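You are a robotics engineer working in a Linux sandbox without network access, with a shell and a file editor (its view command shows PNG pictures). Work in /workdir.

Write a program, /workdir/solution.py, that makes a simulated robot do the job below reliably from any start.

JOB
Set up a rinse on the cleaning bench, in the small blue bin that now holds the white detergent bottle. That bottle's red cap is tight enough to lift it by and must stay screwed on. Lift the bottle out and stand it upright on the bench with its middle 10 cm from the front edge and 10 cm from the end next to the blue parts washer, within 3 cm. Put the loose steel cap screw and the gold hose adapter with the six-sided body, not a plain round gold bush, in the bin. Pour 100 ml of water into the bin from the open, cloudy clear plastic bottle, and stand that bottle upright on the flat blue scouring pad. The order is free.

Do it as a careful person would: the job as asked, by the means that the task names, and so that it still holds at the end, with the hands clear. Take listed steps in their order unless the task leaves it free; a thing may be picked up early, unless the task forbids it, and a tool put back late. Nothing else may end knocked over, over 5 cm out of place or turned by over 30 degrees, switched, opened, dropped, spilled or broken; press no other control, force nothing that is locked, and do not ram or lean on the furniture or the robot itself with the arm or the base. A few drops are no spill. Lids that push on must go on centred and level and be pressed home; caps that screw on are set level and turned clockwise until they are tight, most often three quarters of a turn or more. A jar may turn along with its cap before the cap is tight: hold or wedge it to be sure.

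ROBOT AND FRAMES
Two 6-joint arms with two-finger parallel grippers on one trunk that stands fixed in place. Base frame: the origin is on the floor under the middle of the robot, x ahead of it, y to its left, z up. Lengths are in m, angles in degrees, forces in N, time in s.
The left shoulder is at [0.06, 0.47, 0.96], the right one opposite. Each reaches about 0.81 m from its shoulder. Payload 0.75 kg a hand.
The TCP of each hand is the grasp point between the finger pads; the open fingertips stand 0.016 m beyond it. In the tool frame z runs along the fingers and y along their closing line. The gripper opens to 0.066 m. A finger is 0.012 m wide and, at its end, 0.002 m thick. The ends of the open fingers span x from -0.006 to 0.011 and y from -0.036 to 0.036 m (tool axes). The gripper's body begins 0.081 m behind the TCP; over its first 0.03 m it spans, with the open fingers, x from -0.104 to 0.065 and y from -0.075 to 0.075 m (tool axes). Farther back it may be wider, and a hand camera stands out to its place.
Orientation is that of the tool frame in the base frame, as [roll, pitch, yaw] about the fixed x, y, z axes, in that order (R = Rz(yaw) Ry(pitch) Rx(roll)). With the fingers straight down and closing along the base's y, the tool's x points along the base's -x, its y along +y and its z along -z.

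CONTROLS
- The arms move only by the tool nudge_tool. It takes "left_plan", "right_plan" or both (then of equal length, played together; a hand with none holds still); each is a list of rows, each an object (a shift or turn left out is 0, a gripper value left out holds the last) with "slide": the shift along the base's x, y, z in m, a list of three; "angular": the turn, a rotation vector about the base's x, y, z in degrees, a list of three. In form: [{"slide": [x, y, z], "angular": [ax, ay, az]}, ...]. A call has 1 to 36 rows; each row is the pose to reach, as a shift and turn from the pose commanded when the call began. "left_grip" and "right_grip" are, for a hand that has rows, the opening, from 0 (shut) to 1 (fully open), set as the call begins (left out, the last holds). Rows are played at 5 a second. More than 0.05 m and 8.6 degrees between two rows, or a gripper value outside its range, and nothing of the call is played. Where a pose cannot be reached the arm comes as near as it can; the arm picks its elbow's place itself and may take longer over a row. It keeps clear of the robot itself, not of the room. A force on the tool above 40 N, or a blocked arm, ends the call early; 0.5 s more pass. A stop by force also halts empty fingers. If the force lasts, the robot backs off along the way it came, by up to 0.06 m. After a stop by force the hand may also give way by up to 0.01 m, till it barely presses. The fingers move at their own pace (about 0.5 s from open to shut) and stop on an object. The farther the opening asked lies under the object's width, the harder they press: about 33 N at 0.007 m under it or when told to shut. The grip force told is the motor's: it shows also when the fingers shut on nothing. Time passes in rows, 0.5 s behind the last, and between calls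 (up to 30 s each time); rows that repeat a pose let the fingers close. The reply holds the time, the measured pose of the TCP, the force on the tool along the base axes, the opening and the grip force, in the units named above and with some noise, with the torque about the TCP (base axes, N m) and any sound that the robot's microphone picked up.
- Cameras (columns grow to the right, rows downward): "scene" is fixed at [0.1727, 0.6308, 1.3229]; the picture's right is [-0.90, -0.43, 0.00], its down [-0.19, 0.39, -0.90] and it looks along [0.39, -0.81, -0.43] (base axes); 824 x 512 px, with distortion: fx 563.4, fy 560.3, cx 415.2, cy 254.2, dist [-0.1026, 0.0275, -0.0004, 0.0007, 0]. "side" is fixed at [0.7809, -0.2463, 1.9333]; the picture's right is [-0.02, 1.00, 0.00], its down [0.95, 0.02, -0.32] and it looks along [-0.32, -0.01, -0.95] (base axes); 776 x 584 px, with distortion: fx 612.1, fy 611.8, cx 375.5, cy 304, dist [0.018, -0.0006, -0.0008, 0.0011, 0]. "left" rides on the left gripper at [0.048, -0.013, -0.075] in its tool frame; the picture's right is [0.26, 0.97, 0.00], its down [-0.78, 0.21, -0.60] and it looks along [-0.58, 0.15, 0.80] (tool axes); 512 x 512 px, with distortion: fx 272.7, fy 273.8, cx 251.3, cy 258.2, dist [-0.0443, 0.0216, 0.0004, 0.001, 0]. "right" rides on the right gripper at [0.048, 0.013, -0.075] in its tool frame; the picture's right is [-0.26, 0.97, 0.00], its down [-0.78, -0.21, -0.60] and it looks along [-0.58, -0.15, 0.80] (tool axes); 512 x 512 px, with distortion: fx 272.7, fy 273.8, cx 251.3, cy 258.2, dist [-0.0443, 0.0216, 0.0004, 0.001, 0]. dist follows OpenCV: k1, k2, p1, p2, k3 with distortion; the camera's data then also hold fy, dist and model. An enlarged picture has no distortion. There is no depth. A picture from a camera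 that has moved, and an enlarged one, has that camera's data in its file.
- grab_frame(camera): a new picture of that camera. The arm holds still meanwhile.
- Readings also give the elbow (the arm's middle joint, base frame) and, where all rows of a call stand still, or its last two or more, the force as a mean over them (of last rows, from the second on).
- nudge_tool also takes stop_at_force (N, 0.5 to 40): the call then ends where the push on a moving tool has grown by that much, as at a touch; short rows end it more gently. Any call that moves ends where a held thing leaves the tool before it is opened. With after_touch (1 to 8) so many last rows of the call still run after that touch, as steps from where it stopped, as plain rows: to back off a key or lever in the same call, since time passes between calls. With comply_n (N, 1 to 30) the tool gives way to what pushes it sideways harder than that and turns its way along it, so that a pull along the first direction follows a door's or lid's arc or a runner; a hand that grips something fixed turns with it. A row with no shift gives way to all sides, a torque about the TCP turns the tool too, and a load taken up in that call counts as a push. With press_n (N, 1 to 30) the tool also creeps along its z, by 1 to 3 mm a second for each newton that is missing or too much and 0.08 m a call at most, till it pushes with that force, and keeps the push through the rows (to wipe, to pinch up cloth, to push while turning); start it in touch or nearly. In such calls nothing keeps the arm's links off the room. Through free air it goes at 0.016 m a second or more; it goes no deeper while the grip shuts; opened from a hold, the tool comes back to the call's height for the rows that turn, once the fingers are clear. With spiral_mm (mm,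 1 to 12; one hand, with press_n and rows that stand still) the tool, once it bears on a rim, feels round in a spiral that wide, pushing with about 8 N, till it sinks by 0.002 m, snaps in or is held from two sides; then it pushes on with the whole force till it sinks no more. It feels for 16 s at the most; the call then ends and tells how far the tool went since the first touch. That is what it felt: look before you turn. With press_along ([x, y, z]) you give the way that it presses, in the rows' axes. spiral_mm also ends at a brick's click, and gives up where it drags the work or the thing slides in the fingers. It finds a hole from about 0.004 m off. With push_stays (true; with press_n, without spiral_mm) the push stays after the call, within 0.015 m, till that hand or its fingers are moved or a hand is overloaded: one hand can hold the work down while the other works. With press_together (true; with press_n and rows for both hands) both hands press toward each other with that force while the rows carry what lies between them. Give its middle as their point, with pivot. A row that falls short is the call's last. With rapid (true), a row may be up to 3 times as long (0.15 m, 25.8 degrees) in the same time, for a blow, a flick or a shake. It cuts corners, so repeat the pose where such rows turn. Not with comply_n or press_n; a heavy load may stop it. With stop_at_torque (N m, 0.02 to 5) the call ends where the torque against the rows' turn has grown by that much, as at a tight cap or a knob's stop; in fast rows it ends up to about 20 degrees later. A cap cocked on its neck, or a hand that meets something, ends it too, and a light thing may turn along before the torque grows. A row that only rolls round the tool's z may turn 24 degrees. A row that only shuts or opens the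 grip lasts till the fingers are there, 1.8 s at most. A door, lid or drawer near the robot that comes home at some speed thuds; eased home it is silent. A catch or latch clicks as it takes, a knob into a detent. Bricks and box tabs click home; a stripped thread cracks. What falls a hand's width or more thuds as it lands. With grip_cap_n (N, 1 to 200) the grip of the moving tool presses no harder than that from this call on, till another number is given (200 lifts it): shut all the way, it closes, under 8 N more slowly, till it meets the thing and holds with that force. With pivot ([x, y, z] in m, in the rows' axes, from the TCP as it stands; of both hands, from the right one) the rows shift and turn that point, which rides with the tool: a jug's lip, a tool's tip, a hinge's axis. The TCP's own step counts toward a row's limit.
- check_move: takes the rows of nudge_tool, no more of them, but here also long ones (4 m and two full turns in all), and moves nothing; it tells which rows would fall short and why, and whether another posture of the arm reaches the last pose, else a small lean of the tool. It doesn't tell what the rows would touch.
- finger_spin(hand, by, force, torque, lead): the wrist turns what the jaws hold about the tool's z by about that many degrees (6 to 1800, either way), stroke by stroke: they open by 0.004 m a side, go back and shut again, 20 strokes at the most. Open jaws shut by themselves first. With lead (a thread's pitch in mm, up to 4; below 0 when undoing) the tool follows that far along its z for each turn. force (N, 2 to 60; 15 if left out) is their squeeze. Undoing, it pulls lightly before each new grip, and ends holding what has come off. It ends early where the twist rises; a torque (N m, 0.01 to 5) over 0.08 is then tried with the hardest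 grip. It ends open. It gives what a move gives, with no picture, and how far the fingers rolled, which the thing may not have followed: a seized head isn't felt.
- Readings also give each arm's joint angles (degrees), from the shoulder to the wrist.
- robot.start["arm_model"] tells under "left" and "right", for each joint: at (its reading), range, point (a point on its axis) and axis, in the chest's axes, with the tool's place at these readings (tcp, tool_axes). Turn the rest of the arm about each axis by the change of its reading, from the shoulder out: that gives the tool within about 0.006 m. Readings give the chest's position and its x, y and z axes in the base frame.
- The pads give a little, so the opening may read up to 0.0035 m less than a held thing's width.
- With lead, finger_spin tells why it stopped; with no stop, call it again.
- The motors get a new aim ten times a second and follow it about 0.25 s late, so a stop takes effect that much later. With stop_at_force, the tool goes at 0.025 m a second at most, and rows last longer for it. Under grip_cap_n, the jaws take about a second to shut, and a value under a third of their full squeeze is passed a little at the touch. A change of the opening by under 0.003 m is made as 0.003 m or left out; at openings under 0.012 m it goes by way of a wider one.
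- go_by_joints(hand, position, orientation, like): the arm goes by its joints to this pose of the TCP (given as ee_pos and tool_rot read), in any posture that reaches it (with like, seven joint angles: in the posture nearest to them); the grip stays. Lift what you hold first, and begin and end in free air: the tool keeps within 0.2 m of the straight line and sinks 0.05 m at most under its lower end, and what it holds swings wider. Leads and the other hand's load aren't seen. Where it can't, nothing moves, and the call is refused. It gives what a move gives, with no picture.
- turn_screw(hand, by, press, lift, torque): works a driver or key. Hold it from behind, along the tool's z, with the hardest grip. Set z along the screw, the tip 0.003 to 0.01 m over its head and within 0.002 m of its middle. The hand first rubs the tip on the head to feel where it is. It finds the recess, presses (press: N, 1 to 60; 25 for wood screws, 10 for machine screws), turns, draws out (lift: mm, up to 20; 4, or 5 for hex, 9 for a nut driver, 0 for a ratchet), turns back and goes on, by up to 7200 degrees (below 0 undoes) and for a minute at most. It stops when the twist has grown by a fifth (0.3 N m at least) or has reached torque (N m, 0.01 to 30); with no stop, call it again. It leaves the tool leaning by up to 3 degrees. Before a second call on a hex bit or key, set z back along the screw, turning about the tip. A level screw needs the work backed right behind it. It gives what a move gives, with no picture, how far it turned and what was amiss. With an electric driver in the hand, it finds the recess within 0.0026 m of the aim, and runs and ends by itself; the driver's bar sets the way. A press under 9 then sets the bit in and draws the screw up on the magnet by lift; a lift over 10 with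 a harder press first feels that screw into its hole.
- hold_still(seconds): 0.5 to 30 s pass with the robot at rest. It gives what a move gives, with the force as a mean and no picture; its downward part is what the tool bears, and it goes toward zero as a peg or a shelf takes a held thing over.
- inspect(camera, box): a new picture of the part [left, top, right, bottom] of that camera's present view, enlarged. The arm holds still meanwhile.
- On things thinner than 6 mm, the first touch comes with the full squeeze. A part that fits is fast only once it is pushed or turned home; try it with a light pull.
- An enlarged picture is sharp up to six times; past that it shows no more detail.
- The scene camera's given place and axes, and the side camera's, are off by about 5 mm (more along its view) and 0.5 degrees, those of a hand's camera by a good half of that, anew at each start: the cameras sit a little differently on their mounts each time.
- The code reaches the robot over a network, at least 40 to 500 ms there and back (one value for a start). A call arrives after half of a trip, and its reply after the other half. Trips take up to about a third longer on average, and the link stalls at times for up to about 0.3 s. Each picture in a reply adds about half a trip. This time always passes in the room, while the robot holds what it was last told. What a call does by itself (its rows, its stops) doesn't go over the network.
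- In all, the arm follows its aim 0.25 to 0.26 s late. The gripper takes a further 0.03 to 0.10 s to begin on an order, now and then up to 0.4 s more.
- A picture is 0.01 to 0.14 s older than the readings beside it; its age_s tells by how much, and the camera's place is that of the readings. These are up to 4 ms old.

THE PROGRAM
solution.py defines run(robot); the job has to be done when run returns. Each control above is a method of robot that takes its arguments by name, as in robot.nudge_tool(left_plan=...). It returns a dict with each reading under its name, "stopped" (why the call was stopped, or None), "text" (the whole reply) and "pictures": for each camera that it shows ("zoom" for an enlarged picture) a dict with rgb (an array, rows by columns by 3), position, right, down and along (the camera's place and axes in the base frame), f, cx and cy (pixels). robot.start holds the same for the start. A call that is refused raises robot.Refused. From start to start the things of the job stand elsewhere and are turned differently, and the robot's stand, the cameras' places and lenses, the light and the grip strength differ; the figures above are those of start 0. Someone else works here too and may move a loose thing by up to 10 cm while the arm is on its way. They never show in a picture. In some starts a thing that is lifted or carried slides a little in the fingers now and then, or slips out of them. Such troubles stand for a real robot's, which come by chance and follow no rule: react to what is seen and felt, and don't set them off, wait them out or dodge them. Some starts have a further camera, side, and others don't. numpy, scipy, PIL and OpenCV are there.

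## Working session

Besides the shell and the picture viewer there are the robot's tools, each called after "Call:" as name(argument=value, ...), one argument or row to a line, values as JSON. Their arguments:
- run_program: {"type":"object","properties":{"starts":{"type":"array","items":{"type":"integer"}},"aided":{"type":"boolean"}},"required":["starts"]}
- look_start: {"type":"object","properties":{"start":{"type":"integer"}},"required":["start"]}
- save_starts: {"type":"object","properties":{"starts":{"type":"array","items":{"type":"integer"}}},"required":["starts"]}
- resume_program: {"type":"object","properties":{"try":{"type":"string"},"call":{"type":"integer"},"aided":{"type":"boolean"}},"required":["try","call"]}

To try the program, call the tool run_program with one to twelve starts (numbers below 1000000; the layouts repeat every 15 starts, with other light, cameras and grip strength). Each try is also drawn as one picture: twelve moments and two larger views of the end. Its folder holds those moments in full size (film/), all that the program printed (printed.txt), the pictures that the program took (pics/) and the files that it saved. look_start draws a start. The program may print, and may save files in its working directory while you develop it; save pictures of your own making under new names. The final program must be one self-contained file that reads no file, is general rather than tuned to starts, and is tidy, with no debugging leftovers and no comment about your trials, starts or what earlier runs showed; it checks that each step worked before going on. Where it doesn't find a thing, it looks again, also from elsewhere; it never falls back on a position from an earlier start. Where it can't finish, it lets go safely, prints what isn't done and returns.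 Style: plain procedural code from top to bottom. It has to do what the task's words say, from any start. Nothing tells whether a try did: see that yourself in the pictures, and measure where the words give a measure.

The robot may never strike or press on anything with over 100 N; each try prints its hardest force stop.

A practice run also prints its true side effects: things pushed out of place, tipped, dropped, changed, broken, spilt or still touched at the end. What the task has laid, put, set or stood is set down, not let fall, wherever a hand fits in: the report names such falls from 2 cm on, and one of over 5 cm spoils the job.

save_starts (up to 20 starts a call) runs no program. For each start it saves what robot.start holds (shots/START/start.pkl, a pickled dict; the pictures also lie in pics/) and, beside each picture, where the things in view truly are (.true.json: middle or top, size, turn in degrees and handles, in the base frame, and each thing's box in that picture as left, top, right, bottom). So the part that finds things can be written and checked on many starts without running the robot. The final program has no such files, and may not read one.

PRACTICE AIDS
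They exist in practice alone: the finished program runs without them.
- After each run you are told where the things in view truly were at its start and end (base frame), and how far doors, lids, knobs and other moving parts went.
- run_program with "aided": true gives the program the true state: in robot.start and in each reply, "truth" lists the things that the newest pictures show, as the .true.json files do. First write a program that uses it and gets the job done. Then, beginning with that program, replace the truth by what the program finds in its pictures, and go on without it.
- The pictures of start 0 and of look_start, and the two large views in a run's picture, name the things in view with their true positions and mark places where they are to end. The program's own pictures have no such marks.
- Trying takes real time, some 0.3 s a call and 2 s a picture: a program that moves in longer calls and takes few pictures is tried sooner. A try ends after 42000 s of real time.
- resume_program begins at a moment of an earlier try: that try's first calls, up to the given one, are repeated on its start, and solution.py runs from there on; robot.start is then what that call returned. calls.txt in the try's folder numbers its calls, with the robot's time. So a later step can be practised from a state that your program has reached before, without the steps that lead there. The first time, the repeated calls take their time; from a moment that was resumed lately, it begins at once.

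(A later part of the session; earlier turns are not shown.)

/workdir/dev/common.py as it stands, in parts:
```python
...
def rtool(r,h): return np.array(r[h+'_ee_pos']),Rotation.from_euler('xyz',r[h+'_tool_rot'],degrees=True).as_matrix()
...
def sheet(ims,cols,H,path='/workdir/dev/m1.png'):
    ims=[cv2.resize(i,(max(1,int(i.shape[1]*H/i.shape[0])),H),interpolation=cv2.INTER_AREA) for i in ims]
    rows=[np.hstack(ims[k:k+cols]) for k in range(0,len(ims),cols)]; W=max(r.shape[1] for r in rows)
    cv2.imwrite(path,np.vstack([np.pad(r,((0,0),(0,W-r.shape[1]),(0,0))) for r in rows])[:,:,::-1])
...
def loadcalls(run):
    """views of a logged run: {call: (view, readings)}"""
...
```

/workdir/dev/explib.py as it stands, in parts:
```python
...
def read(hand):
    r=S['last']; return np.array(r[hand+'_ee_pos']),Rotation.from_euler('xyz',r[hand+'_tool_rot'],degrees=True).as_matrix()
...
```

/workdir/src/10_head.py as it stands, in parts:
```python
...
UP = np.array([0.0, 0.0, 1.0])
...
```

```bash
cd /workdir && cat src/50_move.py src/60_handle.py src/70_steps.py src/75_water.py src/90_run.py
```

```text
# ------------------------------------------------------------------ moving

def reading(job, hand):
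    return np.array(job["readings"][hand + "_ee_pos"]), Rotation.from_euler("xyz", job["readings"][hand + "_tool_rot"], degrees=True).as_matrix()


def arm_twists(job, hand, angles=None):
    return joint_twists(job["robot"].start["arm_model"][hand], job["readings"][hand + "_joint angles"] if angles is None else angles)


def tool(job, hand):
    """Where the tool truly is: its reading, corrected by the joint errors in the map."""
    return twisted(*reading(job, hand), arm_twists(job, hand), job["map"]["errors"][SLOTS[hand + " arm"]])


def as_read(job, hand, pose):
    """What the tool reads when it is truly at the pose."""
    angles = postures(hand, pose[0][None], pose[1][None], job["bend"][hand])[2][0]
    return twisted(*pose, arm_twists(job, hand, angles), -job["map"]["errors"][SLOTS[hand + " arm"]])


def polar(hand, azimuth, reach, height, pitch):
    return np.r_[(SHOULDER[hand] + reach * level(azimuth))[:2], height], aim(azimuth, pitch)


def shifted(pose, shift):
    return pose[0] + shift, pose[1]


def note_reply(job, reply):
    """Keep the readings, and carry the held things along in the map."""
    job["readings"] = reply
    for hand, load in job["held"].items():
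        point, axes = tool(job, hand)
        job["map"] = suppose(job["map"], load["kind"], point + axes @ load["foot"], axes @ load["axes"],
                             [0.004, 0.004, 2, 2], -axes @ load["foot"])


def send(job, hand, waypoints, pace=1.0, **options):
    """Lead the hand's command through the waypoints. Returns why it stopped early, or None."""
    points, axes = trace(hand, [job["command"][hand]] + waypoints, 0.03 * pace, 6 * pace)
    for first in range(1, len(points), 36):
        start, start_axes = job["command"][hand]
        poses = list(zip(points[first:first + 36], axes[first:first + 36]))
        rows = [dict(slide=(point - start).tolist(), angular=Rotation.from_matrix(turned @ start_axes.T).as_rotvec(degrees=True).tolist())
                for point, turned in poses]
        note_reply(job, job["robot"].nudge_tool(**{hand + "_plan": rows}, **options))
        stopped = job["readings"]["stopped"]
        if not stopped and np.linalg.norm(reading(job, hand)[0] - poses[-1][0]) > 0.085:
            stopped = "fell short"
        job["command"][hand] = reading(job, hand) if stopped else poses[-1]
        if stopped:
            return stopped
    return None


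def move(job, hand, poses, pace=1.0, **options):
    """Move through true poses; a loaded arm is led as much higher as it sags now."""
    sag = max(job["command"][hand][0][2] - reading(job, hand)[0][2], 0.01) if hand in job["held"] else 0.0
    return send(job, hand, [shifted(as_read(job, hand, pose), sag * UP) for pose in poses], pace, **options)


def nudge(job, hand, poses, pace=0.5):
    """Move by the differences to true poses, so that the arm keeps the lead that its friction needs."""
    (point, axes), (command, command_axes) = tool(job, hand), job["command"][hand]
    return send(job, hand, [(command + pose[0] - point, pose[1] @ axes.T @ command_axes) for pose in poses], pace)


def settle(job, hand, pose, slack):
    """Nudge until the tool is within the slack (m) of the pose, and half of it in height. Returns whether it got there."""
    for tries in range(12):
        point, axes = tool(job, hand)
        miss = (pose[0] - point) / [slack, slack, slack / 2]
        askew = Rotation.from_matrix(axes @ pose[1].T).magnitude() > 0.035
        if np.abs(miss).max() < 1 + 0.06 * tries and not askew:
            return True
        if nudge(job, hand, [(np.where(np.abs(miss) > 0.4, pose[0], point), pose[1] if askew or not tries else axes)]):
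            break
    return False


def travel(job, hand, goal, pace=1.0, ignore=()):
    """Go to a pose round the obstacles. Returns why it stopped early, or None."""
    start = tool(job, hand)
    poses, room = route(job, hand, start, goal, ignore)
    if room < min(margins(job, hand, start[0][None], start[1][None], ignore)[0], 0) - 0.004:
        raise RuntimeError(f"the {hand} hand finds no free way")
    return move(job, hand, poses, pace)


def flip_wrist(job, hand, pose, bend):
    """Go to a pose in free air by the joints, ending with the wrist bent down (+1) or up (-1)."""
    job["bend"][hand] = bend
    point, axes = job["command"][hand] = as_read(job, hand, pose)
    like = postures(hand, point[None], axes[None], bend)[2][0]
    note_reply(job, job["robot"].go_by_joints(hand=hand, position=point.tolist(), like=like.tolist(),
                                              orientation=Rotation.from_matrix(axes).as_euler("xyz", degrees=True).tolist()))


def set_fingers(job, hand, opening):
    """Open or shut the fingers where they are. Returns the opening that they come to."""
    rows = [dict(slide=[0, 0, 0], angular=[0, 0, 0])] * 3
    note_reply(job, job["robot"].nudge_tool(**{hand + "_plan": rows, hand + "_grip": opening / OPEN}))
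    if job["readings"]["stopped"]:
        job["command"][hand] = reading(job, hand)
    job["opening"][hand] = job["readings"][hand + "_width"]
    return job["opening"][hand]


# ------------------------------------------------------------------ looking

REST = {"left": (-75, 0.27, 1.17, 70), "right": (25, 0.27, 1.17, 70)}
SURVEY = {"right": [(45, 0.36, 1.17, 65), (55, 0.45, 1.12, 70), (45, 0.45, 1.11, 80)],
          "left": [(-45, 0.32, 1.17, 60), (-48, 0.28, 1.12, 85), (-45, 0.42, 1.12, 55)]}


def photograph(job, camera, box=None):
    reply = job["robot"].grab_frame(camera=camera) if box is None else job["robot"].inspect(camera=camera, box=box)
    picture = reply["pictures"][camera if box is None else "zoom"]
    if camera == "scene":
        return fixed_view(picture)
    view = hand_view(picture, camera, reading(job, camera), arm_twists(job, camera),
                     job["readings"][camera + "_joint angles"], job["opening"][camera])
    now, (middles, radii) = corrected(job["map"], view), present_balls(job, OTHER[camera])
    for middle, radius in zip(middles[:31], radii):
        if faces(now, middle):
            paint(now, view["free"], middle + radius * grid([-1.6] * 3, [1.6] * 3, 2), 0.0, 0.01)
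    return view


def look(job, camera, box=None):
    """Take a picture and bring the map up to date. Returns the things that it confirms."""
    job["view"] = photograph(job, camera, box)
    job["map"], confirmed, missed = track(job["map"], job["view"], [load["kind"] for load in job["held"].values()])
    load = job["held"].get(camera)
    if load and load["kind"] in confirmed:
        (point, axes), thing = tool(job, camera), job["map"]["things"][load["kind"]]
        load.update(foot=(thing["foot"] - point) @ axes, axes=axes.T @ thing["axes"])
    return confirmed


def outlooks(job, hand, target, ranges, slopes, kind):
    """Poses from which a hand's camera faces a spot on a thing, with their yaw, slope and range, and their room or free sight."""
    ways = np.array(list(itertools.product(bearing(hand, target) + np.arange(-75, 76, 12.5), slopes, ranges)))
    axes = np.array([aim(yaw, slope + 20) for yaw, slope, _ in ways])
    eyes = np.array([target - aim(yaw, slope)[:, 2] * far for yaw, slope, far in ways])
    points = eyes - axes @ [0.048, 0, -0.075]
    sight = gaps(target + np.linspace(0.25, 0.9, 25)[:, None] * (eyes - target)[:, None], obstacles(job, hand, [kind])).min(1)
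    return list(zip(points, axes)), ways, np.minimum(margins(job, hand, points, axes), sight - 0.02)


def survey(job):
    """Raise both hands, photograph the bench from several sides and build the map."""
    start, views = job["robot"].start, []
    for hand in ("left", "right"):
        azimuth = bearing(hand, tool(job, hand)[0])
        move(job, hand, [polar(hand, step, *REST[hand][1:]) for step in np.linspace(azimuth, REST[hand][0], 4)])
    for hand in ("right", "left"):
        for place in SURVEY[hand]:
            move(job, hand, [polar(hand, *place)])
            views.append(photograph(job, hand))
        move(job, hand, [polar(hand, *REST[hand])])
        first = reading(dict(readings=start), hand)
        view = hand_view(start["pictures"][hand], hand, first, arm_twists(job, hand), start[hand + "_joint angles"], OPEN)
        job["map"] = fit_mount(job["map"], view, first, [seen["rgb"] for seen in views[-3:]] + [view["rgb"]])
    job["map"] = build_map(job["map"], views)
    job["map"] = track(job["map"], photograph(job, "scene"))[0]


# ------------------------------------------------------------------ taking and setting down

# Where a thing is taken: the height on it, the depth in the fingers, the opening that goes round it,
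# and the openings between which it is held.
GRIPS = {"detergent": dict(height=0.1945, depth=-0.002, opening=OPEN, widths=(0.035, 0.044)),
         "water bottle": dict(height=0.131, depth=0.004, opening=OPEN, widths=(0.047, 0.059)),
         "adapter": dict(height=0.02, depth=0.01, opening=0.05, widths=(0.012, 0.033)),
         "screw": dict(height=0.008, depth=0.0105, opening=0.04, widths=(0.006, 0.021))}


def grip_pose(thing, axes):
    grip = GRIPS[thing["kind"]]
    return thing["foot"] + UP * (grip["height"] + 0.004 * abs(axes[2, 0])) - axes @ [0.003, 0, grip["depth"]], axes


def backed(pose, gap):
    """The pose, drawn back and up by the gap."""
    return shifted(pose, gap * unit(0.25 * UP - pose[1][:, 2]))


def upright(axes):
    return Rotation.align_vectors([UP], [axes[:, 2]])[0].as_matrix() @ axes


def tilt(axes):
    return np.degrees(np.arccos(np.clip(axes[2, 2], -1, 1)))


def holding(job, hand, foot, axes):
    """The tool pose that brings the hand's load to this foot and these axes."""
    load = job["held"][hand]
    turned = axes @ load["axes"].T
    return foot - turned @ load["foot"], turned


def roomiest(job, hand, paths, costs=0.0, ignore=(), opening=None):
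    """Of several paths, the index of the one with the most room; room counts for more than the costs."""
    room, tightness = rate_paths(job, hand, paths, ignore, opening)
    best = int(np.argmin(costs + tightness / [len(trace(hand, path, 0.02, 8)[0]) for path in paths] - 300 * np.minimum(room, 0.02)))
    if room[best] < -0.004:
        raise RuntimeError(f"the {hand} hand has no room")
    return best


def approach(job, hand, kind, axes):
    """Bring the open fingers round a thing in stages, with a look at each. Returns whether they got there."""
    if travel(job, hand, backed(grip_pose(job["map"]["things"][kind], axes), 0.12)):
        return False
    set_fingers(job, hand, GRIPS[kind]["opening"])
    for before, gap in ((0.12, 0.075), (0.075, 0.04), (0.04, 0.0), (0.0, 0.0)):
        if kind not in look(job, hand) and before:
            return False
        if not settle(job, hand, backed(grip_pose(job["map"]["things"][kind], axes), gap), 0.003 + gap * gap):
            return False
    return True


def holds(job, hand):
    least, most = GRIPS[job["held"][hand]["kind"]]["widths"]
    return least < job["readings"][hand + "_width"] < most


def pinch(job, hand, kind):
    """Shut the fingers on a thing. Returns whether they hold it."""
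    point, axes = tool(job, hand)
    thing = job["map"]["things"][kind]
    job["held"][hand] = dict(kind=kind, foot=(thing["foot"] - point) @ axes * [1, 0, 1], axes=axes.T @ thing["axes"])
    set_fingers(job, hand, 0.0)
    set_fingers(job, hand, 0.0)
    return holds(job, hand)


def release(job, hand, height, opening):
    """Open the fingers and note that the load now stands at this height."""
    thing = job["map"]["things"][job["held"].pop(hand)["kind"]]
    set_fingers(job, hand, opening)
    job["map"] = suppose(job["map"], thing["kind"], np.r_[thing["foot"][:2], height], upright(thing["axes"]), [0.006, 0.001, 0.2, 10])


def withdraw(job, hand, kind):
    """Draw the open hand away from a thing."""
    start = tool(job, hand)
    paths = [[start, shifted(start, unit(rise * UP - start[1][:, 2]) * 0.09)] for rise in (0.3, 0.7, 1.5, 5.0)]
    nudge(job, hand, paths[int(np.argmin(rate_paths(job, hand, paths, [kind])[1]))][1:], 0.6)


def lift(job, hand, height):
    """Raise the load straight up till its foot is at this height. Returns whether it is still held."""
    for _ in range(6):
        missing = height - job["map"]["things"][job["held"][hand]["kind"]]["foot"][2]
        if missing < 0 or not holds(job, hand):
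            break
        nudge(job, hand, [shifted(tool(job, hand), (missing + 0.015) * UP)], 0.4)
    return holds(job, hand)


def lower(job, hand, foot):
    """Sink the load step by step, steering it upright and over the foot, till it bears on what is there."""
    kind, stuck = job["held"][hand]["kind"], 0
    for _ in range(16):
        if job["map"]["things"][kind]["foot"][2] - foot[2] > 0.012:
            look(job, hand)
        thing, before = job["map"]["things"][kind], tool(job, hand)
        above = thing["foot"][2] - foot[2]
        if above > 0.025:
            nudge(job, hand, [holding(job, hand, foot + 0.55 * above * UP, upright(thing["axes"]))], 0.3)
        else:
            nudge(job, hand, [shifted(before, -max(0.5 * above, 0.005) * UP)], 0.1)
        stuck = stuck + 1 if before[0][2] - tool(job, hand)[0][2] < 0.0015 else 0
        if not holds(job, hand) or above < -0.002 or (stuck and above < 0.005) or (stuck > 2 and above < 0.025):
            return


# ------------------------------------------------------------------ the detergent bottle

def detergent_goal(job):
    return placed(job["map"]["things"]["bench"], np.array([0.1, -0.1, 0.0]))


def stand_detergent(job):
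    hand, kind = "right", "detergent"
    thing, goal = job["map"]["things"][kind], detergent_goal(job)
    paths, costs = [], []
    for yaw, pitch in itertools.product((-32, -24, -16, 16, 24, 32), (0, 6, 12, 18, 24, 30)):
        start = grip_pose(thing, aim(bearing(hand, thing["foot"]) + yaw, pitch))
        end = grip_pose(dict(thing, foot=goal), aim(bearing(hand, goal) + yaw, pitch))
        paths.append([backed(start, 0.12), start, shifted(start, 0.085 * UP), shifted(end, 0.06 * UP), end])
        costs.append(0.002 * abs(pitch - 18) + 0.001 * abs(yaw))
    path = paths[roomiest(job, hand, paths, costs, [kind])]
    if not (approach(job, hand, kind, path[1][1]) and pinch(job, hand, kind)):
        raise RuntimeError("no hold")
    lift(job, hand, BENCH + 0.085)
    look(job, hand)
    look(job, "scene")
    travel(job, hand, shifted(path[-1], 0.06 * UP), 0.6)
    look(job, "scene")
    lower(job, hand, detergent_goal(job))
    release(job, hand, BENCH, OPEN)
    withdraw(job, hand, kind)
    look(job, hand)
    travel(job, hand, polar(hand, *SURVEY[hand][1]))
    look(job, hand)
    travel(job, hand, polar(hand, *REST[hand]))
    look(job, "scene")


# ------------------------------------------------------------------ the water

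MOUTH, NECK = 0.142, 0.026
FORWARD = 40


def pouring(spot, yaw, angle):
    """Foot and axes of the bottle, tipped to the right about the yaw's direction, with its lip over the spot.

    The bottle's x is the way that the fingers point. It tips partly that way, so that the water misses them.
    """
    tipped = turn(np.radians(angle) * level(yaw))
    lip = tipped @ (NECK * level(yaw - 90) + MOUTH * UP)
    return spot + 0.1 * np.cos(np.radians(angle)) ** 2 * UP - lip, tipped @ yawed(yaw - FORWARD)


def take_water_bottle(job):
    hand, kind = "right", "water bottle"
    thing = job["map"]["things"][kind]
    poses = [grip_pose(thing, aim(bearing(hand, thing["foot"]) - yaw, 0)) for yaw in range(10, 71, 5)]
    axes = poses[roomiest(job, hand, [[backed(pose, 0.12), pose, shifted(pose, 0.09 * UP)] for pose in poses], 0.0, [kind])][1]
    if not approach(job, hand, kind, axes):
        raise RuntimeError("no hold")
    job["map"]["things"][kind]["axes"] = yawed(np.degrees(np.arctan2(axes[1, 2], axes[0, 2])))
    if not pinch(job, hand, kind):
        raise RuntimeError("no hold")
    lift(job, hand, BENCH + 0.075)
    look(job, hand)


def plan_pour(job):
    """The spot for the lip and the yaw with which the bottle can be tipped over the bin with the most room."""
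    hand, tub = "right", job["map"]["things"]["bin"]
    ways = [(tub["foot"] + height * UP - 0.012 * level(yaw - 90), yaw) for height in (0.095, 0.11, 0.125, 0.14) for yaw in range(0, 91, 6)]
    paths = [[holding(job, hand, *pouring(spot, yaw, angle)) for angle in range(0, 106, 15)] for spot, yaw in ways]
    return ways[roomiest(job, hand, paths, np.array([8 * spot[2] for spot, _ in ways]))]


def run(robot):
    job = dict(robot=robot, readings=robot.start, map=empty_map(), held={},
               bend=dict(left=1, right=1), opening=dict(left=OPEN, right=OPEN))
    job["command"] = {hand: reading(job, hand) for hand in SHOULDER}
    survey(job)
    stand_detergent(job)
```

```bash
cd /workdir && cat dev/x_water.py dev/hook.py dev/wraps.py dev/common.py dev/v.py dev/tr.py dev/t_unw.py dev/build.sh; python dev/tr.py 015 "catch bottle" 60 | head -90
```

```text
def zoom_box(job, camera, points, pad=1.15):
    view = job["view"]
    px = project(corrected(job["map"], view), points); mid = (px.min(0) + px.max(0)) / 2; half = max((px.max(0) - px.min(0)).max() / 2 * pad, 44)
    return [int(v) for v in np.r_[mid - half, mid + half]]
def shots(job, cams, tag, extra=None):
    for c in cams:
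        look(job, c)
        t = job["map"]["things"]["water bottle"]
        pts = placed(t, lathe((0.04, 0), (0.04, 0.142)))
        if extra: pts = np.vstack([pts, placed(job["map"]["things"]["bin"], oblong(.17, .125, .01, 0, .06))])
        try: look(job, c, zoom_box(job, c, pts))
        except Exception as e: dbg('zoom', e)
        dbg('SHOT', tag, c, _things(job["map"], ["water bottle"]), 'tilt %.2f' % tilt(job["map"]["things"]["water bottle"]["axes"]))
def run(robot):
    job = dict(robot=robot, readings=robot.start, map=empty_map(), held={},
               bend=dict(left=1, right=1), opening=dict(left=OPEN, right=OPEN))
    job["command"] = {hand: reading(job, hand) for hand in SHOULDER}
    survey(job)
    stand_detergent(job)
    take_water_bottle(job)
    spot, yaw = plan_pour(job); dbg('POUR', spot, yaw)
    hand = "right"
    def tip(angles, pace): return nudge(job, hand, [holding(job, hand, *pouring(spot, yaw, a)) for a in angles], pace)
    def now(): return tilt(job["map"]["things"]["water bottle"]["axes"])
    travel(job, hand, holding(job, hand, *pouring(spot, yaw, 0)), 0.5)
    settle(job, hand, holding(job, hand, *pouring(spot, yaw, 0)), 0.012)
    target = job["map"]["things"]["water bottle"]["foot"] + 0.03 * UP
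    poses, ways, room = outlooks(job, "left", target, [0.34, 0.38], [20, 26], "water bottle")
    best = np.argmax(np.minimum(room, 0.04) - 0.0002 * np.abs(ways[:, 0] + 30)); dbg('OUTLOOK', ways[best], room[best])
    travel(job, "left", poses[best])
    path = [holding(job, hand, *pouring(spot, yaw, a)) for a in range(0, 106, 15)]
    dbg('ROOM', rate_paths(job, hand, [path]))
    if rate_paths(job, hand, [path])[0][0] < 0: return
    shots(job, ["left", "scene"], 'before')
    for top in (83, 86, 89, 92):
        tip((15, 30, 45, 60), 0.7); look(job, hand); tip([70], 0.3); look(job, hand)
        tip([top], 0.2); dbg('TILT', now(), job["readings"]["clock"])
        look(job, hand); dbg('TILT', now())
        shots(job, ["left"], 'at %d' % top, True)
        note_reply(job, robot.hold_still(seconds=1))
        dbg('TILT', now(), job["readings"]["clock"])
        tip((60, 45, 30, 15, 0), 0.7); tip([0], 0.3); look(job, hand)
        note_reply(job, robot.hold_still(seconds=2))
        shots(job, ["left", "scene"], 'after %d' % top)


# ---- development hook (not part of the final program)
import pickle, time, os, traceback
np.set_printoptions(precision=4, suppress=True, linewidth=200)
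DEV = dict(calls=[], job=None, marks=[])
_LOG = open('dev.txt', 'w')
def dbg(*a): print(len(DEV['calls']), *a, file=_LOG, flush=True)
def _rv(R): return Rotation.from_matrix(R).as_rotvec(degrees=True)
def _pack(x):
    if isinstance(x, dict): return {k: (('png', cv2.imencode('.png', v)[1]) if k == 'rgb' else _pack(v)) for k, v in x.items()}
    return x
def _unpack(x):
    if isinstance(x, dict): return {k: (cv2.imdecode(v[1], 1) if k == 'rgb' else _unpack(v)) for k, v in x.items()}
    return x
class Proxy:
    def __init__(s, robot, replay=None, upto=0):
        s.r, s.rep, s.upto = robot, replay, upto; s.start = _unpack(replay['start']) if replay else robot.start
        s.Refused = robot.Refused if robot else KeyError
    def __getattr__(s, name):
        def call(**kw):
            n = len(DEV['calls'])
            if n < s.upto:
                c = s.rep['calls'][n]
                if c[0] != name: raise SystemExit(f'replay differs at {n}: {c[0]} vs {name}')
                r = _unpack(c[2])
            elif s.r is None: raise SystemExit('end of replay')
            else: r = getattr(s.r, name)(**kw)
            DEV['calls'].append((name, kw, _pack(r)))
            if name not in ('grab_frame', 'inspect'):
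                h = kw.get('hand') or ('left' if 'left_plan' in kw else 'right')
                extra = [l for l in r['text'].split('\n') if l.strip() and not l.startswith(('left', 'right', 'chest', 'clock'))]
                dbg(' ', h[0], name[:5], len(kw.get(h + '_plan', [])), {k: v for k, v in kw.items() if k.startswith('stop') or 'grip' in k} or '', 't%.0f' % r['clock'], np.round(r[h + '_ee_pos'], 4), 'q', np.round(r[h + '_joint angles']).astype(int)[[0, 1, 3, 4, 5, 6]], 'F', np.round(r[h + '_ft_force']), 'w', r[h + '_width'], r[h + '_finger_force'], r['stopped'] or '', ' '.join(extra)[:260])
            return r
        return call
def _wrap(name, fmt):
    f = globals()[name]
    def g(*a, **k):
        t = time.process_time(); r = f(*a, **k); m = fmt(r, *a, **k)
        if m: dbg(name, m, '[%.1fs]' % (time.process_time() - t))
        return r
    globals()[name] = g
def _things(w, kinds=None): return ' '.join('%s(%.0f,%.0f,%.0f|%.0f|t%.0f)' % (k[:3], *(t['foot'] * 1000 - [0, 0, 820]), heading(t['axes']), np.degrees(np.arccos(np.clip(t['axes'][2, 2], -1, 1)))) for k, t in w['things'].items() if kinds is None or k in kinds)
def _track(r, world, view, *a):
    c = corrected(r[0], view); DEV['marks'].append((len(DEV['calls']), {k: c[k] for k in ('position', 'axes')}, r[0]['things'], r[1], r[2]))
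    return '%s %s sup %s strain %.0f%s' % (view['camera'], _things(r[0], r[1]), [int(r[0]['things'][k]['support']) for k in r[1]], sum(r[0]['things'][k]['support'] for k in r[1]) * 2 - 2 * r[0]['merit'], ' MISSED ' + str(r[2]) if r[2] else '')
_wrap('track', _track)
_wrap('search', lambda r, w, v, k, *a: '%s views %d score %.2f %s' % (k, len(v), r[1], _things(r[0], [k])))
_wrap('route', lambda r, job, h, s, g, *a: '%s room %.3f via %s' % (h, r[1], [p.round(2).tolist() for p, _ in r[0]]))
_wrap('settle', lambda r, job, h, p, *a: '%s err %s %s' % (r, ((tool(job, h)[0] - p[0]) * 1000).round(1), _rv(tool(job, h)[1] @ p[1].T).round(1)))
_wrap('fit_mount', lambda r, w, v, *a: '%s %s' % (v['camera'], (r['errors'][SLOTS[v['camera'] + ' camera']] * 1000).round(1)))
for _n, _f in globals().get('DEV_WRAPS', {}).items(): _wrap(_n, _f)
_run = run
def run(robot, replay=None, upto=0):
    if robot is not None and os.path.exists('/workdir/dev/resume.txt'):
        a = open('/workdir/dev/resume.txt').read().split(); replay = pickle.load(open(f'/workdir/runs/{a[0]}/calls.pkl', 'rb')); upto = int(a[1])
    p = Proxy(robot, replay, upto)
    try: _run(p)
    except Exception:
        dbg(traceback.format_exc()); print(traceback.format_exc()[-900:])
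    finally:
        if robot is not None: pickle.dump(dict(start=_pack(p.start), calls=DEV['calls'], marks=DEV['marks']), open('calls.pkl', 'wb'))

DEV_WRAPS = dict(roomiest=lambda r, job, h, paths, costs=0.0, ignore=(), opening=None: '%s of %d room %.3f axes z %s x %s' % (h, len(paths), rate_paths(job, h, [paths[r]], ignore, opening)[0][0], paths[r][-1][1][:, 2].round(2), paths[r][-1][1][:, 0].round(2)))
import os
os.environ['OMP_NUM_THREADS']=os.environ['OPENBLAS_NUM_THREADS']='1'
import glob,pickle,json,sys,time
src=''.join(open(f).read() for f in sorted(glob.glob('/workdir/src/[0-9]*.py')))
exec(compile(src,'sol','exec'))
np.set_printoptions(precision=4,suppress=True,linewidth=170)
NAMES={'detergent':'detergent bottle','water bottle':'catch bottle','bin':'parts bin','pad':'scouring pad','adapter':'hose adapter','screw':'kit screw'}
def truth_things(lst):
    T={t['name']:t for t in lst}; out={}
    for k,n in NAMES.items():
        if n in T: out[k]=dict(kind=k,foot=np.r_[T[n]['centre'][:2],T[n]['foot_top_z'][0]],axes=yawed(T[n]['yaw']+(90 if k=='bin' else 0)))
    if 'cleaning bench top' in T:
        t=T['cleaning bench top']['top']; out['bench']=dict(kind='bench',foot=np.array([t[0]-0.17,t[1]+0.2,BENCH]),axes=np.eye(3))
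    return out
def shot(i):
    s=pickle.load(open(f'/workdir/shots/{i}/start.pkl','rb')); lst=[]
    for f in glob.glob(f'/workdir/shots/{i}/pics/*.true.json'): lst+=json.load(open(f))['things']
    return s,truth_things(lst)
def loadrun(run):
    D=pickle.load(open(f'/workdir/runs/{run}/log.pkl','rb')); L=D['log']
    lst=list(D['start'].get('truth',[]))
    for e in L: lst+=e['truth'] or []
    return D['start'],L,truth_things(lst),{t['name']:t for t in lst}
def rtool(r,h): return np.array(r[h+'_ee_pos']),Rotation.from_euler('xyz',r[h+'_tool_rot'],degrees=True).as_matrix()
def mkview(start,cam,pic,r):
    if cam=='scene': return fixed_view(pic)
    return hand_view(pic,cam,rtool(r,cam),joint_twists(start['arm_model'][cam],r[cam+'_joint angles']),r[cam+'_joint angles'],r[cam+'_width'])
def rv(R): return Rotation.from_matrix(R).as_rotvec(degrees=True)
def draw(view,things,im=None,col=(255,0,255),sc=1,others=()):
    if im is None: im=cv2.resize(view['rgb'],None,fx=sc,fy=sc,interpolation=cv2.INTER_CUBIC)
    for t in things:
        p,n,_=outline(view,t,7/sc)
        if not len(p): continue
        px=project(view,p[:,2]); ok=visible(furnished(view,[o for o in things if o is not t]),t,px[None])[0] if 'free' in view and t['kind']!='fingers' else np.ones(len(px),bool)
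        for a in (px[ok]+.5)*sc-.5:
            if abs(a).max()<4000: cv2.circle(im,(int(a[0]*16),int(a[1]*16)),14,col,-1,cv2.LINE_AA,4)
    return im
def sheet(ims,cols,H,path='/workdir/dev/m1.png'):
    ims=[cv2.resize(i,(max(1,int(i.shape[1]*H/i.shape[0])),H),interpolation=cv2.INTER_AREA) for i in ims]
    rows=[np.hstack(ims[k:k+cols]) for k in range(0,len(ims),cols)]; W=max(r.shape[1] for r in rows)
    cv2.imwrite(path,np.vstack([np.pad(r,((0,0),(0,W-r.shape[1]),(0,0))) for r in rows])[:,:,::-1])
def dyaw(a,b):
    p=SHAPES[a['kind']]['period']
    return 0 if not p else (heading(a['axes'])-heading(b['axes'])+p/2)%p-p/2
RUNS=['006_start3','007_start18','007_start1','007_start7','007_start11','007_start41']
def loadcalls(run):
    """views of a logged run: {call: (view, readings)}"""
    D=pickle.load(open(glob.glob(f'/workdir/runs/{run}*')[0]+'/calls.pkl','rb'))
    un=lambda p: dict(p,rgb=cv2.imdecode(p['rgb'][1],1))
    start=dict(D['start'],pictures={k:un(p) for k,p in D['start']['pictures'].items()}); r=start; V={}
    for n,(name,kw,rep) in enumerate(D['calls'],1):
        if name in('grab_frame','inspect'): V[n]=(kw['camera'],list(rep['pictures'].values())[0],r,rep.get('truth'))
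        else: r=rep
    def get(n):
        cam,pic,r,t=V[n]; return mkview(start,cam,un(pic),r),r,t
    return D,start,V,get
# v.py run call [call...] : overlays of the tracked map on the pictures of these calls
exec(open('/workdir/dev/common.py').read())
a=sys.argv[1:]; raw='raw' in a; a=[x for x in a if x!='raw']; H=440; cols=3
for x in list(a):
    if x.startswith('H'): H=int(x[1:]); a.remove(x)
    elif x.startswith('C'): cols=int(x[1:]); a.remove(x)
D=pickle.load(open(glob.glob(f'/workdir/runs/{a[0]}*')[0]+'/calls.pkl','rb')); ims=[]
for n in map(int,a[1:]):
    name,kw,r=D['calls'][n-1]; pic=dict(list(r['pictures'].values())[0]); pic['rgb']=cv2.imdecode(pic['rgb'][1],1)
    v=view_of(pic); im=pic['rgb'].copy(); M=[m for m in D['marks'] if m[0]==n]
    if M and not raw:
        _,c,things,conf,miss=M[-1]; v=dict(v,**c); v.pop('free',None); im=cv2.resize(im,None,fx=1.5,fy=1.5)
        for k,t in things.items():
            if (t['foot']+0.1*UP-v['position'])@v['axes'][:,2]>0: draw(v,[t],im,(0,255,0) if k in conf else (255,0,0) if k in miss else (255,0,255),1.5)
    if kw['camera']!='scene' and 'up' not in a: im=np.ascontiguousarray(im[::-1,::-1])
    cv2.putText(im,f'{n} {kw["camera"]}',(5,25),0,0.8,(255,255,0),2); ims.append(im)
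sheet(ims,cols,H)
import pickle,sys,glob
D=pickle.load(open(glob.glob(f'/workdir/runs/{sys.argv[1]}*')[0]+'/calls.pkl','rb'))
print(' '.join('%d:%s/%s'%(n,[round(1000*x) for x in t['centre']],t.get('tilt')) for n,(name,kw,r) in enumerate(D['calls'],1) for t in r.get('truth') or [] if n>=int(sys.argv[3]) and t['name']==sys.argv[2] and name==(sys.argv[4:] or ['inspect'])[0]))
exec(open('/workdir/dev/common.py').read())
D,start,V,get=loadcalls(sys.argv[1]); M={m[0]:m for m in D['marks']}; ims=[]
for n in map(int,sys.argv[2:]):
    _,c,things,_,_=M[n]; v=dict(get(n)[0],**c); t=things['water bottle']
    hs=np.arange(0.06,-0.005,-0.0002); az=np.degrees(np.arctan2(*(t['foot']-v['position'])[1::-1]))
    rim=ring(0.038,0,240)@yawed(az-90).T
    P=t['foot']+hs[:,None,None]*t['axes'][:,2]+rim
    u=sample(blurred(v,0.8),project(v,P)); g=u.mean(-1); d=g-cv2.GaussianBlur(g,(0,0),0.1,sigmaY=8)
    d=cv2.GaussianBlur(d,(0,0),3,sigmaY=0.5)
    im=np.dstack([np.clip(128+d*3000,0,255).astype(np.uint8)]*3); im[::50,:6]=(255,0,0)
    ims.append(im)
sheet(ims,6,400)
#!/bin/bash
# build.sh [extra files]: development build with the logging hook
cd /workdir; cat src/[0-9]*.py "$@" dev/hook.py > solution.py; python -m py_compile solution.py && wc -l solution.py; rm -rf __pycache__
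71:[486, -69, 985]/3 73:[486, -69, 985]/3 81:[498, -9, 960]/66 88:[508, -72, 963]/11 90:[508, -72, 963]/11 98:[498, -12, 959]/69 105:[505, -74, 961]/10 107:[505, -74, 961]/10 115:[505, -12, 961]/72 122:[518, -76, 957]/12 124:[518, -76, 957]/12 132:[509, 7, 956]/74 139:[529, -77, 957]/11 141:[529, -77, 957]/11
```

```bash
cd /workdir && grep -E "SHOT|TILT|POUR" runs/014_start3/dev.txt | head -40; ls runs/014_start3 runs/014_start3/film; python dev/v.py 015 71 81 98 132 raw H480 C2
```

```text
71 POUR [ 0.4774 -0.1102  0.9503] -20
75 SHOT before right wat(476,-77,119|-20|t1) tilt 0.72
77 SHOT before scene wat(475,-78,120|-20|t1) tilt 0.85
81 SHOT at 66 right wat(525,26,141|-20|t66) tilt 66.37
84 SHOT at 66 scene wat(532,27,141|-21|t65) tilt 64.69
88 SHOT after 66 right wat(488,-88,68|-20|t5) tilt 5.26
90 SHOT after 66 scene wat(485,-89,69|-23|t5) tilt 5.15
94 SHOT at 72 right wat(528,29,150|-22|t73) tilt 72.86
97 SHOT at 72 scene wat(523,26,150|-20|t70) tilt 70.39
101 SHOT after 72 right wat(483,-89,70|-20|t3) tilt 3.10
103 SHOT after 72 scene wat(485,-89,70|-19|t3) tilt 3.24
107 SHOT at 76 right wat(528,31,151|-19|t79) tilt 78.81
110 SHOT at 76 scene wat(525,32,154|-18|t76) tilt 75.87
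114 SHOT after 76 right wat(486,-85,78|-19|t5) tilt 5.02
116 SHOT after 76 scene wat(481,-86,79|-22|t5) tilt 4.97
121 SHOT at 80 right wat(528,24,146|-21|t81) tilt 80.92
124 SHOT at 80 scene wat(530,28,143|-22|t82) tilt 81.75
128 SHOT after 80 right wat(489,-84,70|-20|t2) tilt 1.54
130 SHOT after 80 scene wat(485,-86,71|-20|t1) tilt 1.45
runs/014_start3:
calls.pkl
calls.txt
dev.txt
film
film.png
pics
printed.txt
solution.py

runs/014_start3/film:
00_0s.png
01_20s.png
02_65s.png
03_83s.png
04_93s.png
05_108s.png
06_133s.png
07_150s.png
08_172s.png
09_197s.png
10_222s.png
11_237s.png
```

View /workdir/dev/m1.png

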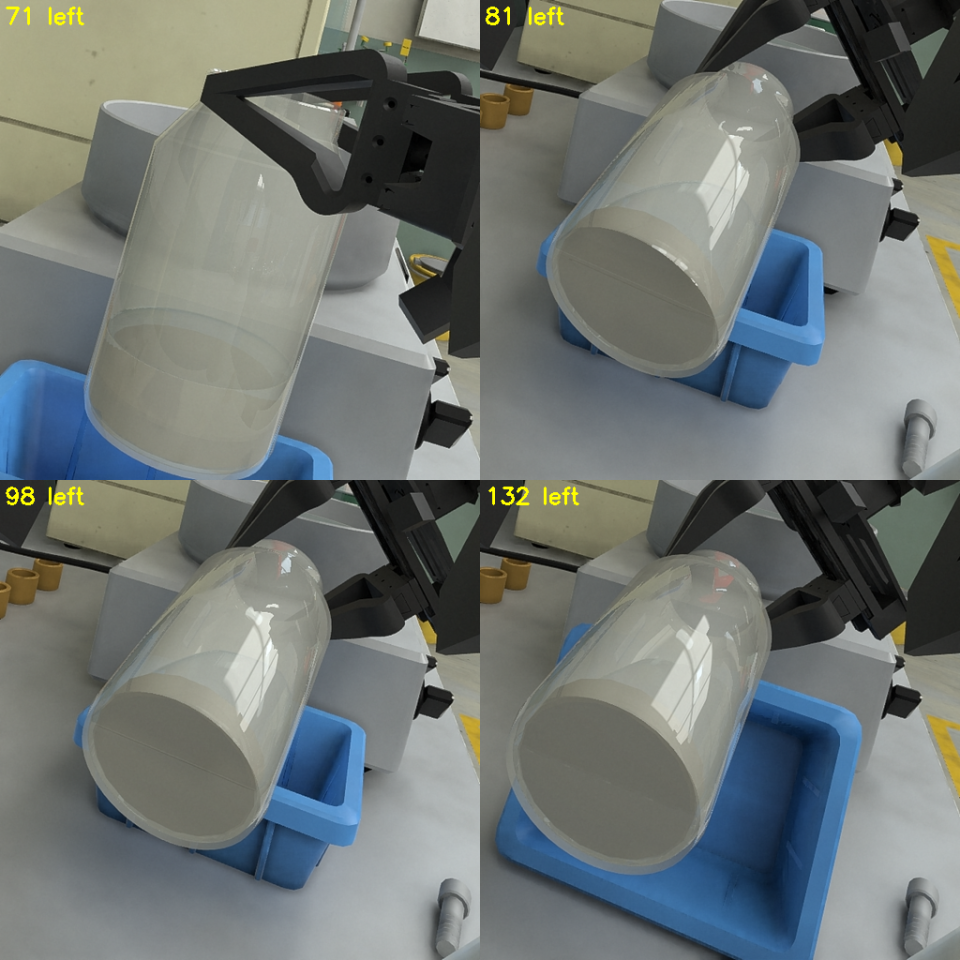

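```bash
cd /workdir && cat > dev/t_piv.py <<'E'
exec(open('/workdir/dev/common.py').read())
D,start,V,get=loadcalls(sys.argv[1]); hand=sys.argv[2]
r=start
for n,(name,kw,rep) in enumerate(D['calls'],1):
    if name not in('grab_frame','inspect'): r=rep
    T=[t for t in rep.get('truth') or [] if t['name']=='catch bottle']
    if T and n>=int(sys.argv[3]):
        p,R=rtool(r,hand); t=T[0]
        print(n,name[:5],'centre in tool',((np.array(t['centre'])-p)@R*1000).round(0),'g in tool',(-UP@R).round(2),'tilt',t.get('tilt'),r[hand+'_width'],r[hand+'_finger_force'])
print(T and T[0] or t)
E
python dev/t_piv.py 015 right 56 | cut -c1-600 | head -50
```

```text
56 nudge centre in tool [84. 14. 75.] g in tool [ 1.   -0.01  0.01] tilt 0 0.066 0.0
57 grab_ centre in tool [84. 14. 75.] g in tool [ 1.   -0.01  0.01] tilt 0 0.066 0.0
58 nudge centre in tool [74. 15. 38.] g in tool [ 1.   -0.01  0.01] tilt 0 0.066 0.1
59 grab_ centre in tool [74. 15. 38.] g in tool [ 1.   -0.01  0.01] tilt 0 0.066 0.1
60 nudge centre in tool [65. 14. -0.] g in tool [ 1.   -0.01  0.01] tilt 0 0.066 0.0
61 grab_ centre in tool [65. 14. -0.] g in tool [ 1.   -0.01  0.01] tilt 0 0.066 0.0
62 nudge centre in tool [68. 13. -2.] g in tool [ 1.   -0.01  0.  ] tilt 0 0.0536 20.8
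63 nudge centre in tool [68. 13. -2.] g in tool [ 1.   -0.01  0.  ] tilt 0 0.0536 20.8
64 nudge centre in tool [68. 13.  0.] g in tool [1.   0.01 0.05] tilt 2 0.0532 19.7
65 nudge centre in tool [67. 12.  1.] g in tool [1.   0.01 0.06] tilt 2 0.0532 20.3
66 grab_ centre in tool [67. 12.  1.] g in tool [1.   0.01 0.06] tilt 2 0.0532 20.3
67 nudge centre in tool [62.  7. -3.] g in tool [1.   0.03 0.01] tilt 3 0.0532 20.7
68 nudge centre in tool [62.  9. -3.] g in tool [1. 0. 0.] tilt 3 0.0532 20.0
69 nudge centre in tool [63.  8. -3.] g in tool [1.   0.01 0.  ] tilt 3 0.0532 20.0
70 grab_ centre in tool [63.  8. -3.] g in tool [1.   0.01 0.  ] tilt 3 0.0532 20.0
71 inspe centre in tool [64.  8. -3.] g in tool [1.   0.01 0.  ] tilt 3 0.0532 20.0
72 grab_ centre in tool [64.  8. -3.] g in tool [1.   0.01 0.  ] tilt 3 0.0532 20.0
73 inspe centre in tool [64.  8. -3.] g in tool [1.   0.01 0.  ] tilt 3 0.0532 20.0
74 nudge centre in tool [66.  8. 30.] g in tool [ 0.53 -0.6   0.6 ] tilt 40 0.0528 19.2
75 grab_ centre in tool [66.  8. 30.] g in tool [ 0.53 -0.6   0.6 ] tilt 40 0.0528 19.2
76 nudge centre in tool [68.  6. 31.] g in tool [ 0.32 -0.7   0.64] tilt 52 0.0528 19.4
77 grab_ centre in tool [68.  6. 31.] g in tool [ 0.32 -0.7   0.64] tilt 52 0.0528 19.4
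78 nudge centre in tool [70.  2. 33.] g in tool [ 0.04 -0.74  0.67] tilt 66 0.0528 18.6
79 grab_ centre in tool [70.  2. 33.] g in tool [ 0.04 -0.74  0.67] tilt 66 0.0528 18.6
80 grab_ centre in tool [69.  3. 32.] g in tool [ 0.04 -0.74  0.67] tilt 66 0.0528 18.6
81 inspe centre in tool [69.  3. 32.] g in tool [ 0.04 -0.74  0.67] tilt 66 0.0528 18.6
82 hold_ centre in tool [70.  2. 33.] g in tool [ 0.03 -0.74  0.67] tilt 66 0.0528 19.2
83 nudge centre in tool [66.  8.  7.] g in tool [ 0.99 -0.12  0.05] tilt 12 0.0528 18.9
84 nudge centre in tool [65.  8.  7.] g in tool [ 1.   -0.04  0.05] tilt 11 0.0528 19.0
85 grab_ centre in tool [65.  8.  7.] g in tool [ 1.   -0.04  0.05] tilt 11 0.0528 19.0
86 hold_ centre in tool [65.  8.  6.] g in tool [ 1.   -0.04  0.05] tilt 11 0.0528 18.8
87 grab_ centre in tool [65.  8.  6.] g in tool [ 1.   -0.04  0.05] tilt 11 0.0528 18.8
88 inspe centre in tool [65.  8.  6.] g in tool [ 1.   -0.04  0.05] tilt 11 0.0528 18.8
89 grab_ centre in tool [65.  8.  6.] g in tool [ 1.   -0.04  0.05] tilt 11 0.0528 18.8
90 inspe centre in tool [65.  8.  6.] g in tool [ 1.   -0.04  0.05] tilt 11 0.0528 18.8
91 nudge centre in tool [71.  5. 25.] g in tool [ 0.45 -0.62  0.64] tilt 45 0.0524 23.2
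92 grab_ centre in tool [71.  5. 25.] g in tool [ 0.45 -0.62  0.64] tilt 45 0.0524 23.2
93 nudge centre in tool [72.  3. 26.] g in tool [ 0.28 -0.7   0.66] tilt 56 0.0524 22.8
94 grab_ centre in tool [72.  3. 26.] g in tool [ 0.28 -0.7   0.66] tilt 56 0.0524 22.8
95 nudge centre in tool [72.  0. 30.] g in tool [-0.02 -0.73  0.69] tilt 70 0.0524 23.2
96 grab_ centre in tool [72.  0. 30.] g in tool [-0.02 -0.73  0.69] tilt 70 0.0524 23.2
97 grab_ centre in tool [72.  0. 30.] g in tool [-0.02 -0.73  0.69] tilt 69 0.0524 23.2
98 inspe centre in tool [72.  0. 30.] g in tool [-0.02 -0.73  0.69] tilt 69 0.0524 23.2
99 hold_ centre in tool [72.  0. 31.] g in tool [-0.02 -0.73  0.69] tilt 69 0.0524 22.2
100 nudge centre in tool [67.  8. 15.] g in tool [ 0.99 -0.12  0.11] tilt 17 0.0524 22.8
101 nudge centre in tool [68.  7.  7.] g in tool [ 0.99 -0.04  0.1 ] tilt 10 0.0524 22.2
102 grab_ centre in tool [68.  7.  7.] g in tool [ 0.99 -0.04  0.1 ] tilt 10 0.0524 22.2
103 hold_ centre in tool [68.  7.  7.] g in tool [ 0.99 -0.05  0.11] tilt 10 0.0524 22.2
104 grab_ centre in tool [68.  7.  7.] g in tool [ 0.99 -0.05  0.11] tilt 10 0.0524 22.2
105 inspe centre in tool [68.  7.  7.] g in tool [ 0.99 -0.05  0.11] tilt 10 0.0524 22.2
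```

```bash
cd /workdir && python dev/t_piv.py 014 left 66 | grep -v nudge | cut -c1-160| head -24; python dev/v.py 014 75 107 121 124 128 130 raw H400 C3
```

```text
70 grab_ centre in tool [71.  4. -6.] g in tool [1.   0.01 0.02] tilt 3 0.052 21.9
71 grab_ centre in tool [70.  4. -6.] g in tool [1.   0.01 0.02] tilt 3 0.052 21.9
74 grab_ centre in tool [72.  3. -6.] g in tool [1.   0.05 0.02] tilt 1 0.052 22.2
75 inspe centre in tool [72.  3. -5.] g in tool [1.   0.05 0.02] tilt 1 0.052 22.2
76 grab_ centre in tool [72.  3. -5.] g in tool [1.   0.05 0.02] tilt 1 0.052 22.2
77 inspe centre in tool [72.  3. -5.] g in tool [1.   0.05 0.02] tilt 1 0.052 22.2
80 grab_ centre in tool [70.  3. -5.] g in tool [ 0.46 -0.89  0.04] tilt 66 0.052 22.8
81 inspe centre in tool [70.  3. -5.] g in tool [ 0.46 -0.89  0.04] tilt 66 0.052 22.8
82 hold_ centre in tool [70.  2. -6.] g in tool [ 0.46 -0.89  0.04] tilt 66 0.052 22.5
83 grab_ centre in tool [70.  2. -6.] g in tool [ 0.46 -0.89  0.04] tilt 66 0.052 22.5
84 inspe centre in tool [70.  2. -6.] g in tool [ 0.46 -0.89  0.04] tilt 66 0.052 22.5
86 hold_ centre in tool [72.  3. -5.] g in tool [ 1.   -0.01  0.08] tilt 6 0.052 22.6
87 grab_ centre in tool [72.  3. -5.] g in tool [ 1.   -0.01  0.08] tilt 6 0.052 22.6
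88 inspe centre in tool [71.  3. -5.] g in tool [ 1.   -0.01  0.08] tilt 6 0.052 22.6
89 grab_ centre in tool [71.  3. -5.] g in tool [ 1.   -0.01  0.08] tilt 6 0.052 22.6
90 inspe centre in tool [71.  3. -5.] g in tool [ 1.   -0.01  0.08] tilt 6 0.052 22.6
93 grab_ centre in tool [70.  2. -5.] g in tool [ 0.37 -0.93 -0.01] tilt 72 0.052 22.4
94 inspe centre in tool [70.  2. -5.] g in tool [ 0.37 -0.93 -0.01] tilt 72 0.052 22.4
95 hold_ centre in tool [70.  3. -6.] g in tool [ 0.37 -0.93 -0.01] tilt 72 0.052 22.3
96 grab_ centre in tool [70.  3. -6.] g in tool [ 0.37 -0.93 -0.01] tilt 72 0.052 22.3
97 inspe centre in tool [70.  3. -6.] g in tool [ 0.37 -0.93 -0.01] tilt 72 0.052 22.3
99 hold_ centre in tool [71.  3. -5.] g in tool [ 1.   -0.01  0.07] tilt 6 0.052 22.8
100 grab_ centre in tool [71.  3. -5.] g in tool [ 1.   -0.01  0.07] tilt 6 0.052 22.8
101 inspe centre in tool [71.  3. -5.] g in tool [ 1.   -0.01  0.07] tilt 6 0.052 22.8
```

View /workdir/dev/m1.png

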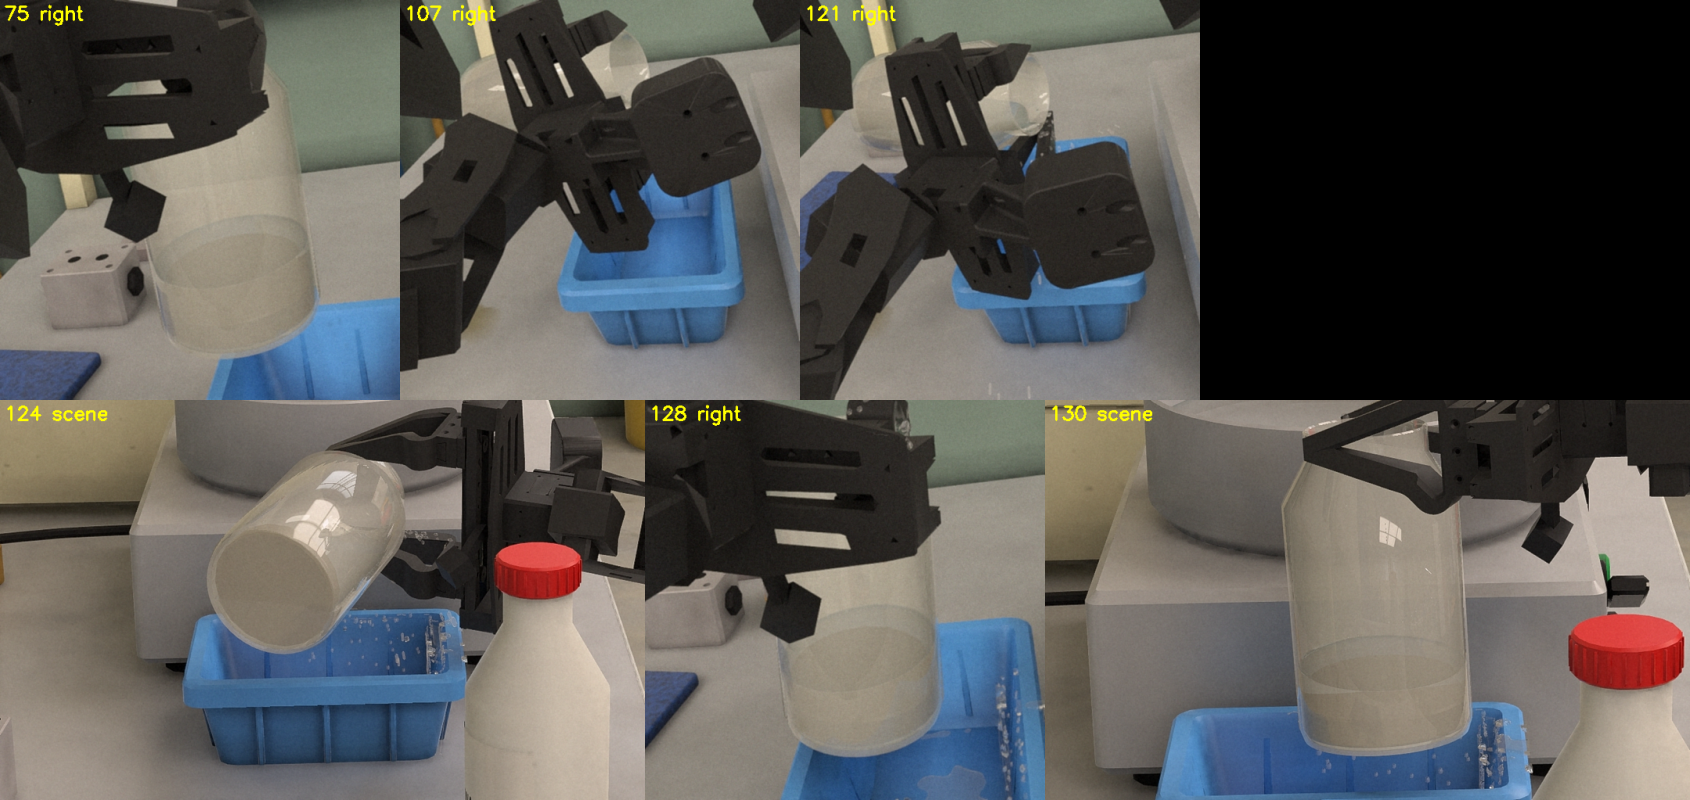

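```bash
cd /workdir && python dev/t_piv.py 015 right 106 | grep -E "inspe|name" | cut -c1-420; python - <<'E'
exec(open('/workdir/dev/common.py').read())
D,start,V,get=loadcalls('015')
ims=[]
for n in (71,88,122,139):
    v=get(n)[0]; im=v['rgb'][::-1,::-1]; h,w=im.shape[:2]; print(im.shape)
    ims.append(np.ascontiguousarray(im[:h//2, w//5:w*9//10]))
sheet(ims,2,400)
E
```

```text
107 inspe centre in tool [68.  7.  7.] g in tool [ 0.99 -0.05  0.11] tilt 10 0.0524 22.2
115 inspe centre in tool [71. -2. 32.] g in tool [-0.11 -0.72  0.68] tilt 72 0.0524 22.8
122 inspe centre in tool [69.  7. 10.] g in tool [ 0.99 -0.05  0.12] tilt 12 0.0524 22.1
124 inspe centre in tool [69.  7. 10.] g in tool [ 0.99 -0.05  0.12] tilt 12 0.0524 22.1
132 inspe centre in tool [71. -5. 37.] g in tool [-0.21 -0.7   0.69] tilt 74 0.0524 22.3
139 inspe centre in tool [67.  6. 15.] g in tool [ 0.98 -0.06  0.2 ] tilt 11 0.0524 22.5
141 inspe centre in tool [67.  6. 15.] g in tool [ 0.98 -0.06  0.2 ] tilt 11 0.0524 22.5
{'name': 'catch bottle', 'centre': [0.529, -0.077, 0.957], 'size': [0.08, 0.079, 0.142], 'yaw': 38.0, 'tilt': 11, 'foot_top_z': [0.877, 1.037]}
(512, 512, 3)
(512, 512, 3)
(512, 512, 3)
(512, 512, 3)
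```

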